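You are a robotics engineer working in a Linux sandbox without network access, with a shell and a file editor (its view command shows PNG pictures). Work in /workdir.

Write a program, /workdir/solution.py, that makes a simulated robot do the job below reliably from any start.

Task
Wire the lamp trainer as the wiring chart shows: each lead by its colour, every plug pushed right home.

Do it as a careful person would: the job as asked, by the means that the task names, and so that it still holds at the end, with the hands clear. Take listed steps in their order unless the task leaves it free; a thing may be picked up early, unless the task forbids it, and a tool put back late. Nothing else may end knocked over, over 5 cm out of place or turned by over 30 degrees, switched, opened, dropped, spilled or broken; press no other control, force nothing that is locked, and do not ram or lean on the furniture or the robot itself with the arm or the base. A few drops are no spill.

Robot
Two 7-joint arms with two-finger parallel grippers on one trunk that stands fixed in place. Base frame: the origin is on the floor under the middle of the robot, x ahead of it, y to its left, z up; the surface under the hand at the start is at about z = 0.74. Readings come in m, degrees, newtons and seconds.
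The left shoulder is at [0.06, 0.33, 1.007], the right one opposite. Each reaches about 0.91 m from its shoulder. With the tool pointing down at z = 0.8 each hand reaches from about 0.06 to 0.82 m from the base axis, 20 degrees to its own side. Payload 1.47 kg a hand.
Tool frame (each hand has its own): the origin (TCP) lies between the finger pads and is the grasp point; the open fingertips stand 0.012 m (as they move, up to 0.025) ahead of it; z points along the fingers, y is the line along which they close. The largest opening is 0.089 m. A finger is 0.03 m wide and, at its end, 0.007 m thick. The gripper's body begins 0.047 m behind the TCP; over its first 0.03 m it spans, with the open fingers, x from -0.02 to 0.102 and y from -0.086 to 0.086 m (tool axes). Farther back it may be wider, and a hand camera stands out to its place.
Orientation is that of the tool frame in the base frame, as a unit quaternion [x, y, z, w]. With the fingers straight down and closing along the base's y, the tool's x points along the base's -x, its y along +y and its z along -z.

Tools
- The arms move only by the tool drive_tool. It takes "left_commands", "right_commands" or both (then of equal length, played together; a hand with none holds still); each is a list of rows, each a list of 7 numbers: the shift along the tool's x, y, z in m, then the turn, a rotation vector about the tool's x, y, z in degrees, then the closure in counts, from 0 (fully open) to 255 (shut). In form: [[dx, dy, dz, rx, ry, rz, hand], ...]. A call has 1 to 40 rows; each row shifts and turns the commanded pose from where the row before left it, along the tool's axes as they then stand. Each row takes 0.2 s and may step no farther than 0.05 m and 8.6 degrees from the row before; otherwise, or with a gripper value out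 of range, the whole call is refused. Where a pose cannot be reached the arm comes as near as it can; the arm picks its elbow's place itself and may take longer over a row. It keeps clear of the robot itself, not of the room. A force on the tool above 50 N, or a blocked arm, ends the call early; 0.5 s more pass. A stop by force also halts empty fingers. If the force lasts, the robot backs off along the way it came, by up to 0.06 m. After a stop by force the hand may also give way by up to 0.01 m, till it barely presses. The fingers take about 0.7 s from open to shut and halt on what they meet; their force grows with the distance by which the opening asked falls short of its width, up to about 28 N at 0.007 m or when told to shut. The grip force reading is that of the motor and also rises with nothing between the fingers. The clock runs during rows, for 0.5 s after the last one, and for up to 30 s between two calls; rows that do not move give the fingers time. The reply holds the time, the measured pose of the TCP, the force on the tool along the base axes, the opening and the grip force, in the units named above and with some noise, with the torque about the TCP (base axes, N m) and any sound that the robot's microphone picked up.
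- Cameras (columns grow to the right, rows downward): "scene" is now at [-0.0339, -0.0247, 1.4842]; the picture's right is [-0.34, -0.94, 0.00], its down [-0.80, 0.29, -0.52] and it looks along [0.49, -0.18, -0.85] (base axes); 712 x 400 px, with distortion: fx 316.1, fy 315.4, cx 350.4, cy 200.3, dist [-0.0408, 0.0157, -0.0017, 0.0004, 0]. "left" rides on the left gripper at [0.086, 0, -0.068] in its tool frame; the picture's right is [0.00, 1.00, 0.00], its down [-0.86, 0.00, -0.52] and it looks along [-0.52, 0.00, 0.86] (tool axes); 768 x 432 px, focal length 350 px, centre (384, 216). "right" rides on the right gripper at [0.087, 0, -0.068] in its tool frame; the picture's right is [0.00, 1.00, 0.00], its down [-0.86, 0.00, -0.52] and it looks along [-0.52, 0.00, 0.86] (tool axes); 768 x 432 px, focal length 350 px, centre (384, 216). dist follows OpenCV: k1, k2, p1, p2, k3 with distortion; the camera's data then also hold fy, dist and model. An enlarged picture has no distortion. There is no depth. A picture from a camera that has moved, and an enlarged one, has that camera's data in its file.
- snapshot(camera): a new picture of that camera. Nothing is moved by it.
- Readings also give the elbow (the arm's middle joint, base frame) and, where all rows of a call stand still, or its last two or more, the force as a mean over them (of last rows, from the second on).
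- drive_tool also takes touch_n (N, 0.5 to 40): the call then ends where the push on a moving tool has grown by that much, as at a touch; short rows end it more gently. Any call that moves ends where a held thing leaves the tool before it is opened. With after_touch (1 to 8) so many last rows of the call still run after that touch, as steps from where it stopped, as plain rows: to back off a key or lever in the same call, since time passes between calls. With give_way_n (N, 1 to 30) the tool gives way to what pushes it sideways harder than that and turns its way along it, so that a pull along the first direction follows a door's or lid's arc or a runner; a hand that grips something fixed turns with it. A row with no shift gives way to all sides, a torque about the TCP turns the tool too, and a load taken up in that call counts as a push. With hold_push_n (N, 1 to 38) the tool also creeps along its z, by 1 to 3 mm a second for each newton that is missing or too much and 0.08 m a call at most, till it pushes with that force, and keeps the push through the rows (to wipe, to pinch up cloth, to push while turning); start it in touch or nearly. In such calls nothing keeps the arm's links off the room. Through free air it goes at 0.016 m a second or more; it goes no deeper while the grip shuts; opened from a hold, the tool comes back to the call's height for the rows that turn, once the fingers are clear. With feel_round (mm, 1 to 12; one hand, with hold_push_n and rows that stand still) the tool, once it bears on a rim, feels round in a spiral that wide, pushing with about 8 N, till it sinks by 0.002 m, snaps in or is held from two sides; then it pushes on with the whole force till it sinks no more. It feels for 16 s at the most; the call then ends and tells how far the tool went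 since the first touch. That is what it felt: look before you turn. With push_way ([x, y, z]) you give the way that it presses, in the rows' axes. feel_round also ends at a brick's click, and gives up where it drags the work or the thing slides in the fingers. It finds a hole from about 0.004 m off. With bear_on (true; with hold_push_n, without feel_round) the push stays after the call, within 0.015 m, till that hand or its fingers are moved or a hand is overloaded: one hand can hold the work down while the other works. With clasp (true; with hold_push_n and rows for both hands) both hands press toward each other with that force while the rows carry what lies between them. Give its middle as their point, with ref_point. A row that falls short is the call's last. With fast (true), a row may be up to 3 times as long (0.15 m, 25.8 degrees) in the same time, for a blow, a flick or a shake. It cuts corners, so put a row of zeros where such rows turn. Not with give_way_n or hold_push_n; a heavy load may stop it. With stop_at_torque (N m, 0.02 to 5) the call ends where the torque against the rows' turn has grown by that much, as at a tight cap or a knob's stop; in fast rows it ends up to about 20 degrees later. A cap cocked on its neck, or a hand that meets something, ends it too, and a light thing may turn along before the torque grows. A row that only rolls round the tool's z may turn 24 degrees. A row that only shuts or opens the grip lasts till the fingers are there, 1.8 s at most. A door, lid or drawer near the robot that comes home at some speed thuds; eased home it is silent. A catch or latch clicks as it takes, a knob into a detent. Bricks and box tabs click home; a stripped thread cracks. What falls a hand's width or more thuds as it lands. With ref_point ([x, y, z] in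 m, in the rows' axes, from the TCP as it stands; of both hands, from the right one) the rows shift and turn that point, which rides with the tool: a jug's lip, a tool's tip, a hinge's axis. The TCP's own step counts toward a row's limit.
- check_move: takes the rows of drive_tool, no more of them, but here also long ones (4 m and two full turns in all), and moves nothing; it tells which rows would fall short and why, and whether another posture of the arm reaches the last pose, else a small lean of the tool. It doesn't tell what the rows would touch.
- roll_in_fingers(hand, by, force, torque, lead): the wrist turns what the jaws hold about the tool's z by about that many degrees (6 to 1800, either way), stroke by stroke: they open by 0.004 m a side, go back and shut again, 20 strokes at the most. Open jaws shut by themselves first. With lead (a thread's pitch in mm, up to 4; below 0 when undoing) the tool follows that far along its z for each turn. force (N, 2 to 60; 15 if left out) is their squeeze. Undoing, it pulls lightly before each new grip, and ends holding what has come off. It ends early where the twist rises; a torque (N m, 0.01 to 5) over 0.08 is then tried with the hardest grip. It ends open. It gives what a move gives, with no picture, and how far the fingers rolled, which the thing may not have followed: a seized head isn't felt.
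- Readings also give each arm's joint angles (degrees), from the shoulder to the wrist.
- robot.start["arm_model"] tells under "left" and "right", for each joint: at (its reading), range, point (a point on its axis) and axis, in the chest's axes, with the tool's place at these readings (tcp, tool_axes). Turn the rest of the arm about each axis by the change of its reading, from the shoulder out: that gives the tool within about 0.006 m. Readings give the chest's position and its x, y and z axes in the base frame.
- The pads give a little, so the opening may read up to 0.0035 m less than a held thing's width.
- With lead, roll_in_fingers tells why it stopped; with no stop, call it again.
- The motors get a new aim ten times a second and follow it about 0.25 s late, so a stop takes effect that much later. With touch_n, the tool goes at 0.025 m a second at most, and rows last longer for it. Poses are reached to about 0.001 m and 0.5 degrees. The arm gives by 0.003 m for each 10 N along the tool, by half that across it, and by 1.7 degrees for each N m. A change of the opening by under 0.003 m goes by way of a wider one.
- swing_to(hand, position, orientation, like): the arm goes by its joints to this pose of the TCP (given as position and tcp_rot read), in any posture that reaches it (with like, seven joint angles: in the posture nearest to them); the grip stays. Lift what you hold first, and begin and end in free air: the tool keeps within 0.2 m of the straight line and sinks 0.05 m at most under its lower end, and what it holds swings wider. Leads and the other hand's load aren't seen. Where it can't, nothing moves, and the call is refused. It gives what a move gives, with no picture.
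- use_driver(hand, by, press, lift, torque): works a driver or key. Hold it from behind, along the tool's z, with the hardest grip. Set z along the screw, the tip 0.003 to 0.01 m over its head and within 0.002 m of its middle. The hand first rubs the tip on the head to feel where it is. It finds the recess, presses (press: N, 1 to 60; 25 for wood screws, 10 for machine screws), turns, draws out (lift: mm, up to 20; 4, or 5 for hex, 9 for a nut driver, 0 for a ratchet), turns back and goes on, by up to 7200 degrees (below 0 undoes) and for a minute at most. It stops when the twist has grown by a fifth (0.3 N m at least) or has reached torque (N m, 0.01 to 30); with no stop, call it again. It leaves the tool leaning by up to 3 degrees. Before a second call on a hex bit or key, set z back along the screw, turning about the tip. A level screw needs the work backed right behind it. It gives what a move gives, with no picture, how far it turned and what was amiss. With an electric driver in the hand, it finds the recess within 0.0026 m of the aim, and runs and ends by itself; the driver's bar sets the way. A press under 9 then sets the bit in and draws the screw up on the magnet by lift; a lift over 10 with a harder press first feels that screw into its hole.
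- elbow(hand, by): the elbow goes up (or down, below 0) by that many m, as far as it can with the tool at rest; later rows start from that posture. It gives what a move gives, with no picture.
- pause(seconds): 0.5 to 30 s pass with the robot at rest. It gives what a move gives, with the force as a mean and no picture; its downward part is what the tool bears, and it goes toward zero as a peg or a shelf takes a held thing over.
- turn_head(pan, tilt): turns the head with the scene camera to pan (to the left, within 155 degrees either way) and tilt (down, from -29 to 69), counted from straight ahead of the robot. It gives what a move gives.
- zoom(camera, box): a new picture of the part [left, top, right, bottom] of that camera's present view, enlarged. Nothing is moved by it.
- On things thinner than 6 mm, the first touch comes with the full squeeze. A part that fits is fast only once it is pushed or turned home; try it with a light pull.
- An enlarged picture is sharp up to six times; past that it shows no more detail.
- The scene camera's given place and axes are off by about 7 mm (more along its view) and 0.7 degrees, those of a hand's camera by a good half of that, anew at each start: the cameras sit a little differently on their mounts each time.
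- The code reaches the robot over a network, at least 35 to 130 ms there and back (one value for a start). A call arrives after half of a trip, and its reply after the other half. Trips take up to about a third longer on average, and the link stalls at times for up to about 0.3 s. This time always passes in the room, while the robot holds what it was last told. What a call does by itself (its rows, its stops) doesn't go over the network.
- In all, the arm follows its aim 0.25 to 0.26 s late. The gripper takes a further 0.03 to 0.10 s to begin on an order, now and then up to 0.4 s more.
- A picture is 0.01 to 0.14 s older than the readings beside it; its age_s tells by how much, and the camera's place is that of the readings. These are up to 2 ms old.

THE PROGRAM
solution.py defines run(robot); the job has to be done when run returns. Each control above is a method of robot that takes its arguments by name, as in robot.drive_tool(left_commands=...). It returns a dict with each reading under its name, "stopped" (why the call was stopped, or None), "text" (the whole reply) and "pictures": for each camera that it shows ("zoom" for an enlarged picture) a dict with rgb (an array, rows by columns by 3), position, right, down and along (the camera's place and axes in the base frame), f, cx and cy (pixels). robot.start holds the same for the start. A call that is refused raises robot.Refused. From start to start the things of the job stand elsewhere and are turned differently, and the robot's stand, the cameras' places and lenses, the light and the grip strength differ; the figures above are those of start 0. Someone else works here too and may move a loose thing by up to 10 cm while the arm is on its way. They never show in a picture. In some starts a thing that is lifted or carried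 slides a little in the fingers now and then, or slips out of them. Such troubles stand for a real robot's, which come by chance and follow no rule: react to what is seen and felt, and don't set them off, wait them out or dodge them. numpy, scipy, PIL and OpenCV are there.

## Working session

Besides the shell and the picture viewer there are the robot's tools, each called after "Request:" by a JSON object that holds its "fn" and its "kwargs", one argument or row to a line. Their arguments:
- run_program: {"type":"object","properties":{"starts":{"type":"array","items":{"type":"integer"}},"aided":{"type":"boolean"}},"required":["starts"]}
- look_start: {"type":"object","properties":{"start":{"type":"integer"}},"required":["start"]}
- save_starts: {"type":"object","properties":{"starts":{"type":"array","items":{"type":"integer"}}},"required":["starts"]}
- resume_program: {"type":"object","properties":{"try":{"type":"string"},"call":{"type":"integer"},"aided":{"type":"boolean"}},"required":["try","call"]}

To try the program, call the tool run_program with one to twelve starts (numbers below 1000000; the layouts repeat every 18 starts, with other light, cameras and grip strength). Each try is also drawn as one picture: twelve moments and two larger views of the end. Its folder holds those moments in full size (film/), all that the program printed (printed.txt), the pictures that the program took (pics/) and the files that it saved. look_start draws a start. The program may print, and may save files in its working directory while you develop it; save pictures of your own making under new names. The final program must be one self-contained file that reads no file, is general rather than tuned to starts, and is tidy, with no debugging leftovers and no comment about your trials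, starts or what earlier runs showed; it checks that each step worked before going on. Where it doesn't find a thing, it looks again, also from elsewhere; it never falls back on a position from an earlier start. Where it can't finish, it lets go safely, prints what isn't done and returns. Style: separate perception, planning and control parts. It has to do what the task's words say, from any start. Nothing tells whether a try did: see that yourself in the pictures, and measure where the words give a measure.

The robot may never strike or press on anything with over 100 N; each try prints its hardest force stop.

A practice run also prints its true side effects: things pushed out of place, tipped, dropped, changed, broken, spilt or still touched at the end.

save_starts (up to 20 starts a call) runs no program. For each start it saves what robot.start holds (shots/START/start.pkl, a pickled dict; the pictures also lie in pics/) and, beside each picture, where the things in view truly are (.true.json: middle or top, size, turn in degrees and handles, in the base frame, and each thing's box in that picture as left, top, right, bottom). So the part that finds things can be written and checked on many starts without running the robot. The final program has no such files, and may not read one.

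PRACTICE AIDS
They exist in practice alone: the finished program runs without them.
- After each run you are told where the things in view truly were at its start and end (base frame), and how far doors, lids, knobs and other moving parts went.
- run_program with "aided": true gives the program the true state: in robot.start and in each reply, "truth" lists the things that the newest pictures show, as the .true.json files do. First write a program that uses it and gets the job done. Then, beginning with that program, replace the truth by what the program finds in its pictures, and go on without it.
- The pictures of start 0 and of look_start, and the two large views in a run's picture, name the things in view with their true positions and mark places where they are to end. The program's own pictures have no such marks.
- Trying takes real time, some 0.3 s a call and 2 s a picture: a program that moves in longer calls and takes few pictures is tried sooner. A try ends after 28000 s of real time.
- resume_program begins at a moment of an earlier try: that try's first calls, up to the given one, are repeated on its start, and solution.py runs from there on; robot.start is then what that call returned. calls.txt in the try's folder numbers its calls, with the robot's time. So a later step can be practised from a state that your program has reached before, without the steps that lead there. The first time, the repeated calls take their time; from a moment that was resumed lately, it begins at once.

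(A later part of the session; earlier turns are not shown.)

Request:
{"fn": "resume_program", "kwargs": {
  "try": "018_start47",
  "call": 117
}}

```text
start 47: the program ran to its end; ended at 201 s after 5 calls; force stops 0; side effects: lt yellow lead b is still touched; lt black lead is still touched; picture: runs/020_start47/film.png
truly, at the start (base frame, m): red patch lead middle [0.421, -0.033, 0.742]; red test plug middle [0.391, 0.197, 0.746], turned -18.0 degrees; red test plug middle [0.452, -0.263, 0.746], turned 161.0 degrees; yellow patch lead middle [0.322, 0.053, 0.742]; yellow test plug middle [0.32, 0.285, 0.746], turned -31.0 degrees; yellow test plug middle [0.324, -0.179, 0.746], turned 86.0 degrees; black patch lead middle [0.279, -0.036, 0.742]; black test plug middle [0.271, 0.196, 0.746], turned -17.0 degrees; black test plug middle [0.287, -0.268, 0.746], turned 35.0 degrees; blue patch lead middle [0.441, 0.105, 0.743]; blue test plug middle [0.458, 0.336, 0.746], turned -107.0 degrees; blue test plug middle [0.424, -0.127, 0.746], turned -93.0 degrees; green patch lead middle [0.369, 0.079, 0.742]; green test plug middle [0.364, 0.311, 0.746], turned -93.0 degrees; green test plug middle [0.374, -0.153, 0.746], turned 147.0 degrees; lamp trainer middle [0.601, 0.087, 0.807], turned -102.0 degrees
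truly, at the end (base frame, m): red patch lead middle [0.421, -0.033, 0.742]; red test plug middle [0.391, 0.197, 0.746], turned -104.0 degrees; red test plug middle [0.452, -0.263, 0.746], turned 138.0 degrees; yellow patch lead middle [0.427, 0.145, 0.755]; yellow test plug middle [0.589, 0.272, 0.785], turned -92.0 degrees; yellow test plug middle [0.329, -0.061, 0.746], turned 163.0 degrees; black patch lead middle [0.397, 0.063, 0.756]; black test plug middle [0.567, 0.173, 0.785], turned -81.0 degrees; black test plug middle [0.297, -0.139, 0.746], turned 149.0 degrees; blue patch lead middle [0.442, 0.055, 0.753]; blue test plug middle [0.556, 0.123, 0.785], turned -97.0 degrees; blue test plug middle [0.422, -0.149, 0.746], turned 161.0 degrees; green patch lead middle [0.387, 0.012, 0.751]; green test plug middle [0.545, 0.073, 0.785], turned -109.0 degrees; green test plug middle [0.378, -0.181, 0.746], turned -168.0 degrees; lamp trainer middle [0.601, 0.087, 0.807], turned -102.0 degrees
['clock: 197.2', 'right_position: [0.3242, -0.0566, 0.7695]', 'right_tcp_rot: [0.796, 0.595, 0.067, 0.088]', 'right_force: [-0.1, -0.8, -0.3]', 'right_mean force: [-0.09, -0.06, 0.3]', 'right_wrist_torque: [-0.02, -0.02, 0.02]', 'right_width: 0.0207', 'right_grip_force: 0.1', 'right_joint angles: [10.8, 7.3, 35.8, 149.6, -41.3, 23.9, 10.6]', 'right_elbow: [0.1298, -0.2864, 1.294]', "right joints allow a turn about the tool's z of: [160.0, -200.0]"]
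['clock: 200.0', 'right_position: [0.3241, -0.0563, 0.77]', 'right_tcp_rot: [0.796, 0.595, 0.068, 0.09]', 'right_force: [-1.0, 0.2, 2.8]', 'right_mean force: [-0.03, -0.27, 2.18]', 'right_wrist_torque: [0.02, 0.03, 0.0]', 'right_width: 0.012', 'right_grip_force: 27.8', 'right_joint angles: [10.9, 7.2, 35.7, 149.7, -41.6, 23.9, 11.0]', 'right_elbow: [0.1298, -0.2864, 1.294]', "right joints allow a turn about the tool's z of: [160.0, -200.0]"]
['clock: 201.1', 'right_position: [0.3242, -0.0563, 0.77]', 'right_tcp_rot: [0.796, 0.594, 0.069, 0.089]', 'right_force: [-0.5, 0.4, 3.2]', 'right_mean force: [-0.2, -0.21, 2.77]', 'right_wrist_torque: [0.04, 0.03, 0.02]', 'right_width: 0.012', 'right_grip_force: 28.3', 'right_joint angles: [11.0, 7.2, 35.7, 149.7, -41.6, 23.9, 11.0]', 'right_elbow: [0.1298, -0.2864, 1.294]', "right joints allow a turn about the tool's z of: [160.0, -200.0]"]
```

```bash
cd /workdir && cp tmp/final_v1.py solution.py && python3 - <<'EOF'
import cv2,numpy as np,glob
fs=sorted(glob.glob('runs/020_start47/pics/*right.png'))+['runs/019_start47/pics/148_right.png']
print(fs)
ims=[cv2.imread(f) for f in fs][-4:]
cv2.imwrite('tmp/m47b.png',np.vstack([np.hstack(ims[:2]),np.hstack(ims[2:])]))
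EOF
```

```text
['runs/020_start47/pics/145_right.png', 'runs/020_start47/pics/147_right.png', 'runs/020_start47/pics/149_right.png', 'runs/019_start47/pics/148_right.png']
```

View /workdir/tmp/m47b.png

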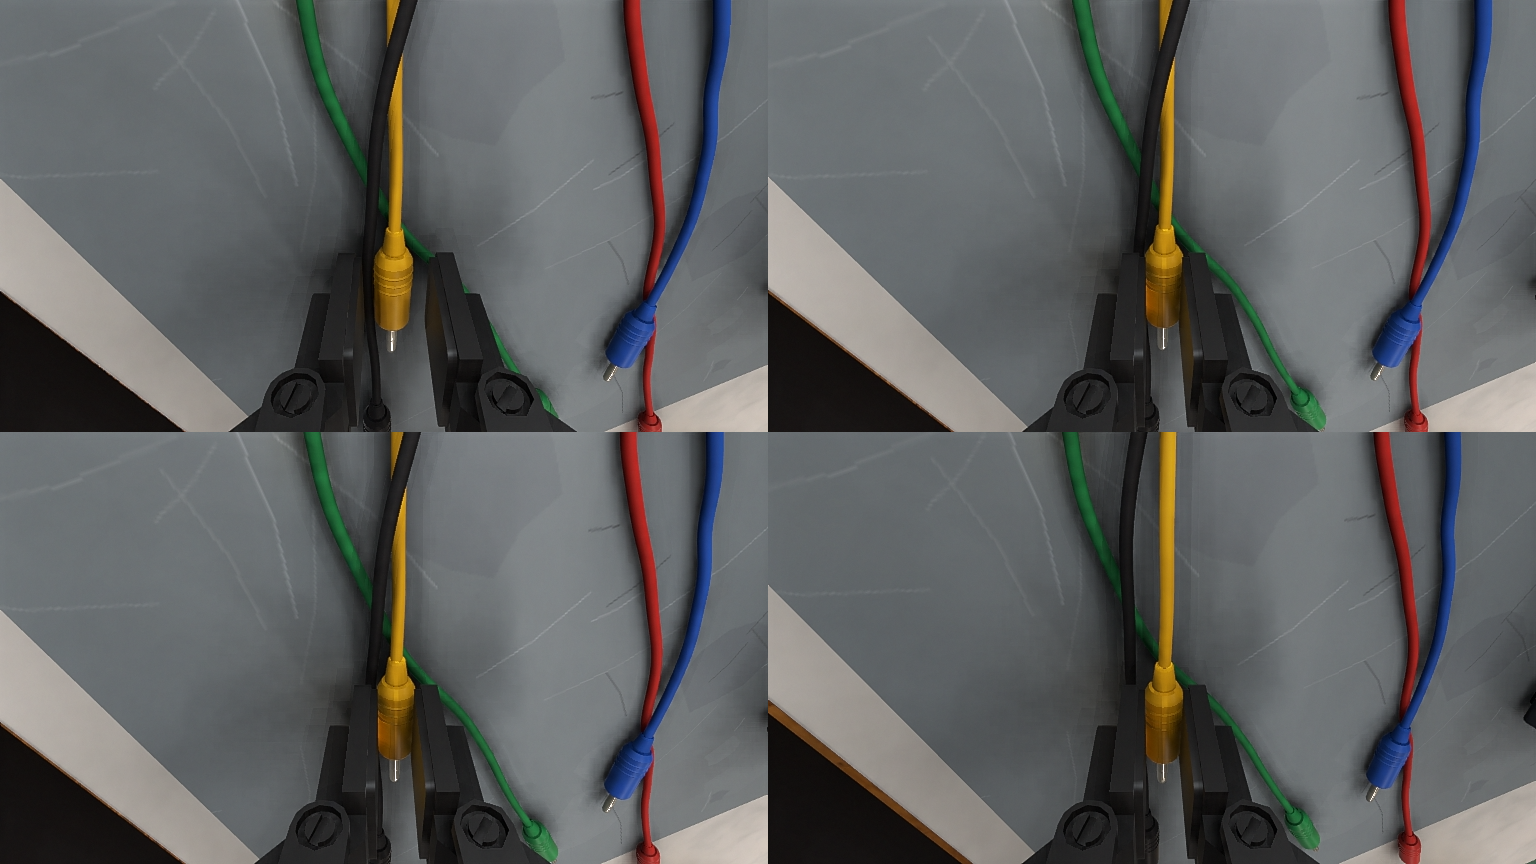

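```bash
cd /workdir && cat > tmp/liftprobe.py <<'EOF'
import numpy as np
from scipy.spatial.transform import Rotation
def run(robot):
    def show(r): print(r["right_position"], r["right_force"], r["right_width"], r["right_grip_force"], r["stopped"])
    up = Rotation.from_quat(robot.start["right_tcp_rot"]).inv().apply([0, 0, 1.0])
    def rows(dz, n, g): return [[*map(float, up * dz / n), 0, 0, 0, g]] * n
    for k in range(5):
        show(robot.drive_tool(right_commands=rows(0, 2, GRIP)))
        r = robot.drive_tool(right_commands=rows(0.012, ROWS, GRIP)); show(r)
        if r["stopped"]: break
        robot.drive_tool(right_commands=rows(-0.012, 4, GRIP))
        robot.drive_tool(right_commands=rows(0, 2, 191))
        break
EOF
(echo "GRIP, ROWS = 255, 2"; cat tmp/liftprobe.py) > solution.py
```

```text
(no output)
```

Request:
{"fn": "resume_program", "kwargs": {
  "try": "018_start47",
  "call": 117
}}

```text
start 47: the program ran to its end; ended at 200 s after 2 calls; force stops 1, the hardest at 50 N; side effects: lt yellow lead b is still touched; picture: runs/021_start47/film.png
truly, at the start (base frame, m): red patch lead middle [0.421, -0.033, 0.742]; red test plug middle [0.391, 0.197, 0.746], turned -18.0 degrees; red test plug middle [0.452, -0.263, 0.746], turned 161.0 degrees; yellow patch lead middle [0.322, 0.053, 0.742]; yellow test plug middle [0.32, 0.285, 0.746], turned -31.0 degrees; yellow test plug middle [0.324, -0.179, 0.746], turned 86.0 degrees; black patch lead middle [0.279, -0.036, 0.742]; black test plug middle [0.271, 0.196, 0.746], turned -17.0 degrees; black test plug middle [0.287, -0.268, 0.746], turned 35.0 degrees; blue patch lead middle [0.441, 0.105, 0.743]; blue test plug middle [0.458, 0.336, 0.746], turned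 -107.0 degrees; blue test plug middle [0.424, -0.127, 0.746], turned -93.0 degrees; green patch lead middle [0.369, 0.079, 0.742]; green test plug middle [0.364, 0.311, 0.746], turned -93.0 degrees; green test plug middle [0.374, -0.153, 0.746], turned 147.0 degrees; lamp trainer middle [0.601, 0.087, 0.807], turned -102.0 degrees
truly, at the end (base frame, m): red patch lead middle [0.421, -0.033, 0.742]; red test plug middle [0.391, 0.197, 0.746], turned -116.0 degrees; red test plug middle [0.452, -0.263, 0.746], turned 158.0 degrees; yellow patch lead middle [0.43, 0.135, 0.757]; yellow test plug middle [0.589, 0.272, 0.785], turned -148.0 degrees; yellow test plug middle [0.326, -0.069, 0.755], turned 167.0 degrees; black patch lead middle [0.397, 0.062, 0.759]; black test plug middle [0.567, 0.173, 0.785], turned -76.0 degrees; black test plug middle [0.297, -0.141, 0.746], turned 158.0 degrees; blue patch lead middle [0.441, 0.052, 0.753]; blue test plug middle [0.556, 0.123, 0.785], turned -96.0 degrees; blue test plug middle [0.423, -0.153, 0.746], turned 164.0 degrees; green patch lead middle [0.386, 0.012, 0.75]; green test plug middle [0.545, 0.073, 0.785], turned -108.0 degrees; green test plug middle [0.378, -0.181, 0.746], turned -173.0 degrees; lamp trainer middle [0.601, 0.087, 0.807], turned -102.0 degrees
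[0.3241, -0.0565, 0.7696] [0.2, -0.4, 0.9] 0.012 28.0 None
[0.3241, -0.0582, 0.776] [-0.6, -0.1, 0.0] 0.0124 27.6 stopped in row 2 (right hand): the force on the tool passed its limit at 50 N (the readings are from after the stop); the commanded pose is now the measured one
```

```bash
cd /workdir && (echo "GRIP, ROWS = 255, 6"; cat tmp/liftprobe.py) > solution.py
```

```text
(no output)
```

Request:
{"fn": "resume_program", "kwargs": {
  "try": "018_start47",
  "call": 117
}}

```text
start 47: the program ran to its end; ended at 203 s after 4 calls; force stops 0; side effects: lt black lead is still touched; picture: runs/022_start47/film.png
truly, at the start (base frame, m): red patch lead middle [0.421, -0.033, 0.742]; red test plug middle [0.391, 0.197, 0.746], turned -18.0 degrees; red test plug middle [0.452, -0.263, 0.746], turned 161.0 degrees; yellow patch lead middle [0.322, 0.053, 0.742]; yellow test plug middle [0.32, 0.285, 0.746], turned -31.0 degrees; yellow test plug middle [0.324, -0.179, 0.746], turned 86.0 degrees; black patch lead middle [0.279, -0.036, 0.742]; black test plug middle [0.271, 0.196, 0.746], turned -17.0 degrees; black test plug middle [0.287, -0.268, 0.746], turned 35.0 degrees; blue patch lead middle [0.441, 0.105, 0.743]; blue test plug middle [0.458, 0.336, 0.746], turned -107.0 degrees; blue test plug middle [0.424, -0.127, 0.746], turned -93.0 degrees; green patch lead middle [0.369, 0.079, 0.742]; green test plug middle [0.364, 0.311, 0.746], turned -93.0 degrees; green test plug middle [0.374, -0.153, 0.746], turned 147.0 degrees; lamp trainer middle [0.601, 0.087, 0.807], turned -102.0 degrees
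truly, at the end (base frame, m): red patch lead middle [0.421, -0.033, 0.742]; red test plug middle [0.391, 0.197, 0.746], turned -101.0 degrees; red test plug middle [0.452, -0.263, 0.746], turned 139.0 degrees; yellow patch lead middle [0.427, 0.145, 0.754]; yellow test plug middle [0.589, 0.272, 0.785], turned -94.0 degrees; yellow test plug middle [0.326, -0.06, 0.746], turned 162.0 degrees; black patch lead middle [0.395, 0.064, 0.757]; black test plug middle [0.567, 0.173, 0.785], turned -86.0 degrees; black test plug middle [0.297, -0.138, 0.746], turned 158.0 degrees; blue patch lead middle [0.441, 0.054, 0.753]; blue test plug middle [0.556, 0.123, 0.785], turned -98.0 degrees; blue test plug middle [0.423, -0.15, 0.746], turned 162.0 degrees; green patch lead middle [0.386, 0.012, 0.751]; green test plug middle [0.545, 0.073, 0.785], turned -110.0 degrees; green test plug middle [0.378, -0.181, 0.746], turned -172.0 degrees; lamp trainer middle [0.601, 0.087, 0.807], turned -102.0 degrees
[0.3241, -0.0565, 0.7696] [0.2, -0.4, 0.9] 0.012 28.0 None
[0.3239, -0.0577, 0.7819] [-0.5, -0.2, 0.0] 0.012 27.9 None
```

```bash
cd /workdir && cp tmp/final_v1.py solution.py
```

```text
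(no output)
```

```bash
cd /workdir && (echo "GRIP, ROWS = 255, 4"; cat tmp/liftprobe.py) > solution.py
```

```text
(no output)
```

Request:
{"fn": "resume_program", "kwargs": {
  "try": "018_start47",
  "call": 117
}}

```text
start 47: the program ran to its end; ended at 203 s after 4 calls; force stops 0; side effects: lt black lead is still touched; picture: runs/023_start47/film.png
truly, at the start (base frame, m): red patch lead middle [0.421, -0.033, 0.742]; red test plug middle [0.391, 0.197, 0.746], turned -18.0 degrees; red test plug middle [0.452, -0.263, 0.746], turned 161.0 degrees; yellow patch lead middle [0.322, 0.053, 0.742]; yellow test plug middle [0.32, 0.285, 0.746], turned -31.0 degrees; yellow test plug middle [0.324, -0.179, 0.746], turned 86.0 degrees; black patch lead middle [0.279, -0.036, 0.742]; black test plug middle [0.271, 0.196, 0.746], turned -17.0 degrees; black test plug middle [0.287, -0.268, 0.746], turned 35.0 degrees; blue patch lead middle [0.441, 0.105, 0.743]; blue test plug middle [0.458, 0.336, 0.746], turned -107.0 degrees; blue test plug middle [0.424, -0.127, 0.746], turned -93.0 degrees; green patch lead middle [0.369, 0.079, 0.742]; green test plug middle [0.364, 0.311, 0.746], turned -93.0 degrees; green test plug middle [0.374, -0.153, 0.746], turned 147.0 degrees; lamp trainer middle [0.601, 0.087, 0.807], turned -102.0 degrees
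truly, at the end (base frame, m): red patch lead middle [0.421, -0.033, 0.742]; red test plug middle [0.391, 0.197, 0.746], turned -107.0 degrees; red test plug middle [0.452, -0.263, 0.746], turned 138.0 degrees; yellow patch lead middle [0.427, 0.145, 0.754]; yellow test plug middle [0.589, 0.272, 0.785], turned -94.0 degrees; yellow test plug middle [0.324, -0.059, 0.746], turned 162.0 degrees; black patch lead middle [0.395, 0.064, 0.757]; black test plug middle [0.567, 0.173, 0.785], turned -84.0 degrees; black test plug middle [0.297, -0.138, 0.746], turned 151.0 degrees; blue patch lead middle [0.441, 0.054, 0.753]; blue test plug middle [0.556, 0.123, 0.785], turned -97.0 degrees; blue test plug middle [0.423, -0.151, 0.746], turned 164.0 degrees; green patch lead middle [0.386, 0.012, 0.751]; green test plug middle [0.545, 0.073, 0.785], turned -109.0 degrees; green test plug middle [0.378, -0.181, 0.746], turned -178.0 degrees; lamp trainer middle [0.601, 0.087, 0.807], turned -102.0 degrees
[0.3241, -0.0565, 0.7696] [0.2, -0.4, 0.9] 0.012 28.0 None
[0.3242, -0.0576, 0.7806] [-0.6, -0.2, 0.0] 0.0124 27.6 None
```

```bash
cd /workdir && (echo "GRIP, ROWS = 255, 9"; cat tmp/liftprobe.py) > solution.py
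```

```text
(no output)
```

Request:
{"fn": "resume_program", "kwargs": {
  "try": "018_start47",
  "call": 117
}}

```text
start 47: the program ran to its end; ended at 204 s after 4 calls; force stops 0; side effects: lt yellow lead b is still touched; picture: runs/024_start47/film.png
truly, at the start (base frame, m): red patch lead middle [0.421, -0.033, 0.742]; red test plug middle [0.391, 0.197, 0.746], turned -18.0 degrees; red test plug middle [0.452, -0.263, 0.746], turned 161.0 degrees; yellow patch lead middle [0.322, 0.053, 0.742]; yellow test plug middle [0.32, 0.285, 0.746], turned -31.0 degrees; yellow test plug middle [0.324, -0.179, 0.746], turned 86.0 degrees; black patch lead middle [0.279, -0.036, 0.742]; black test plug middle [0.271, 0.196, 0.746], turned -17.0 degrees; black test plug middle [0.287, -0.268, 0.746], turned 35.0 degrees; blue patch lead middle [0.441, 0.105, 0.743]; blue test plug middle [0.458, 0.336, 0.746], turned -107.0 degrees; blue test plug middle [0.424, -0.127, 0.746], turned -93.0 degrees; green patch lead middle [0.369, 0.079, 0.742]; green test plug middle [0.364, 0.311, 0.746], turned -93.0 degrees; green test plug middle [0.374, -0.153, 0.746], turned 147.0 degrees; lamp trainer middle [0.601, 0.087, 0.807], turned -102.0 degrees
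truly, at the end (base frame, m): red patch lead middle [0.421, -0.033, 0.742]; red test plug middle [0.391, 0.197, 0.746], turned -110.0 degrees; red test plug middle [0.452, -0.263, 0.746], turned 138.0 degrees; yellow patch lead middle [0.429, 0.148, 0.754]; yellow test plug middle [0.589, 0.272, 0.785], turned -94.0 degrees; yellow test plug middle [0.342, -0.062, 0.746], turned 168.0 degrees; black patch lead middle [0.399, 0.062, 0.756]; black test plug middle [0.567, 0.173, 0.785], turned -87.0 degrees; black test plug middle [0.297, -0.14, 0.746], turned 153.0 degrees; blue patch lead middle [0.441, 0.054, 0.752]; blue test plug middle [0.556, 0.123, 0.785], turned -99.0 degrees; blue test plug middle [0.423, -0.151, 0.746], turned 163.0 degrees; green patch lead middle [0.39, 0.013, 0.75]; green test plug middle [0.545, 0.073, 0.785], turned -110.0 degrees; green test plug middle [0.378, -0.182, 0.746], turned 91.0 degrees; lamp trainer middle [0.601, 0.087, 0.807], turned -102.0 degrees
[0.3241, -0.0565, 0.7696] [0.2, -0.4, 0.9] 0.012 28.0 None
[0.3248, -0.0573, 0.7824] [1.0, 0.5, 0.3] 0.0025 28.0 None
```

```bash
cd /workdir && (echo "GRIP, ROWS = 255, 7"; cat tmp/liftprobe.py) > solution.py
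```

```text
(no output)
```

Request:
{"fn": "resume_program", "kwargs": {
  "try": "018_start47",
  "call": 117
}}

```text
start 47: the program ran to its end; ended at 200 s after 2 calls; force stops 1, the hardest at 50 N; side effects: lt yellow lead b is still touched; lt black lead is still touched; picture: runs/025_start47/film.png
truly, at the start (base frame, m): red patch lead middle [0.421, -0.033, 0.742]; red test plug middle [0.391, 0.197, 0.746], turned -18.0 degrees; red test plug middle [0.452, -0.263, 0.746], turned 161.0 degrees; yellow patch lead middle [0.322, 0.053, 0.742]; yellow test plug middle [0.32, 0.285, 0.746], turned -31.0 degrees; yellow test plug middle [0.324, -0.179, 0.746], turned 86.0 degrees; black patch lead middle [0.279, -0.036, 0.742]; black test plug middle [0.271, 0.196, 0.746], turned -17.0 degrees; black test plug middle [0.287, -0.268, 0.746], turned 35.0 degrees; blue patch lead middle [0.441, 0.105, 0.743]; blue test plug middle [0.458, 0.336, 0.746], turned -107.0 degrees; blue test plug middle [0.424, -0.127, 0.746], turned -93.0 degrees; green patch lead middle [0.369, 0.079, 0.742]; green test plug middle [0.364, 0.311, 0.746], turned -93.0 degrees; green test plug middle [0.374, -0.153, 0.746], turned 147.0 degrees; lamp trainer middle [0.601, 0.087, 0.807], turned -102.0 degrees
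truly, at the end (base frame, m): red patch lead middle [0.421, -0.033, 0.742]; red test plug middle [0.391, 0.197, 0.746], turned -103.0 degrees; red test plug middle [0.452, -0.263, 0.746], turned 138.0 degrees; yellow patch lead middle [0.427, 0.144, 0.756]; yellow test plug middle [0.589, 0.272, 0.785], turned -91.0 degrees; yellow test plug middle [0.328, -0.062, 0.751], turned 163.0 degrees; black patch lead middle [0.396, 0.062, 0.758]; black test plug middle [0.567, 0.173, 0.785], turned -77.0 degrees; black test plug middle [0.296, -0.139, 0.746], turned -2.0 degrees; blue patch lead middle [0.441, 0.054, 0.753]; blue test plug middle [0.556, 0.123, 0.785], turned -96.0 degrees; blue test plug middle [0.423, -0.15, 0.746], turned 162.0 degrees; green patch lead middle [0.386, 0.012, 0.751]; green test plug middle [0.545, 0.073, 0.785], turned -108.0 degrees; green test plug middle [0.378, -0.181, 0.746], turned -174.0 degrees; lamp trainer middle [0.601, 0.087, 0.807], turned -102.0 degrees
[0.3241, -0.0565, 0.7696] [0.2, -0.4, 0.9] 0.012 28.0 None
[0.3234, -0.0573, 0.7744] [0.0, -0.7, 0.7] 0.012 27.9 stopped in row 5 (right hand): the force on the tool passed its limit at 50 N (the readings are from after the stop); the commanded pose is now the measured one
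```

```bash
cd /workdir && cp tmp/final_v1.py solution.py
```

```text
(no output)
```

```bash
cd /workdir && md5sum solution.py tmp/final_v1.py && wc -l solution.py && python3 tmp/lint.py; grep -n -i -E "open\(|truth|pickle|imwrite|np\.save|start [0-9]|trial|debug" solution.py | head; python3 -m py_compile solution.py && echo compiled
```

```text
44608ef53b4bbfa6b592ab4c59252f0a  solution.py
44608ef53b4bbfa6b592ab4c59252f0a  tmp/final_v1.py
1552 solution.py
lines 1552 longest 124 over125 0
unused ['run']
undefined {'trouble'}
compiled
```

```bash
cd /workdir && grep -n "trouble" solution.py; sed -n 1,30p solution.py; tail -40 solution.py
```

```text
1526:            except Setback as trouble:
1527:                print(f"Setback: {trouble}.")
1546:    except (Setback, robot.Refused) as trouble:
1547:        print(f"Giving up: {trouble}.")
"""Wires the lamp trainer as its wiring chart shows.

Perception finds the socket row, reads the chart and finds the plugs.  Planning
picks the next plug, hand and path so that no lead gets tied into another.
Control moves the arms and checks each step.  Lengths are in m, angles in degrees.
"""

import copy
import itertools
from collections import Counter
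from dataclasses import dataclass, replace

import cv2
import numpy as np
from scipy import ndimage
from scipy.optimize import least_squares
from scipy.spatial import cKDTree
from scipy.spatial.transform import Rotation

# ------------------------------------------------------------------ the things

COLOURS = ("red", "yellow", "green", "blue", "black")
SIDES = {"left": 1, "right": -1}
UP = np.array([0.0, 0.0, 1.0])
ROUGH_TABLE = 0.74

SOCKETS = tuple(range(1, 11))
RED_SOCKETS = (1, 3, 5, 7)
SOCKET_PITCH = 0.051
SOCKET_HEIGHT = 0.045
            arm.park()
        self.measure_trainer()
        self.find_wiring()
        actions = {"plug in": self.plug_in, "fish out": self.plug_in, "move": self.move_plug, "lay anew": self.lay_anew,
                   "press home": self.press_home, "look for": lambda arm, step: self.look_for(step.colour)}
        for _ in range(self.MOST_STEPS):
            step = self.next_step()
            if step is None:
                break
            self.tries[step.key] += 1
            arm = self.arms[step.side]
            try:
                actions[step.kind](arm, step)
            except Setback as trouble:
                print(f"Setback: {trouble}.")
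                if step.grasp is not None:
                    self.failed_styles[step.grasp.style] += 1
                self.let_go(arm)
            arm.park()

    def report(self):
        undone = [f"the {colour} lead is not in socket {number}" for colour, numbers in (self.wiring or {}).items()
                  for number in numbers if number not in self.plugged]
        undone += [f"the plug in socket {number} may not be right home" for number in self.not_home()]
        if self.wiring is None:
            undone = ["no lead is plugged in"]
        print(f"Not done: {'; '.join(undone)}." if undone else "Wired as the chart shows.")


def run(robot):
    job = Job(robot)
    try:
        job.work()
    except (Setback, robot.Refused) as trouble:
        print(f"Giving up: {trouble}.")
        for arm in job.arms.values():
            if arm.grip == SHUT:
                job.let_go(arm)
            arm.park()
    job.report()
```

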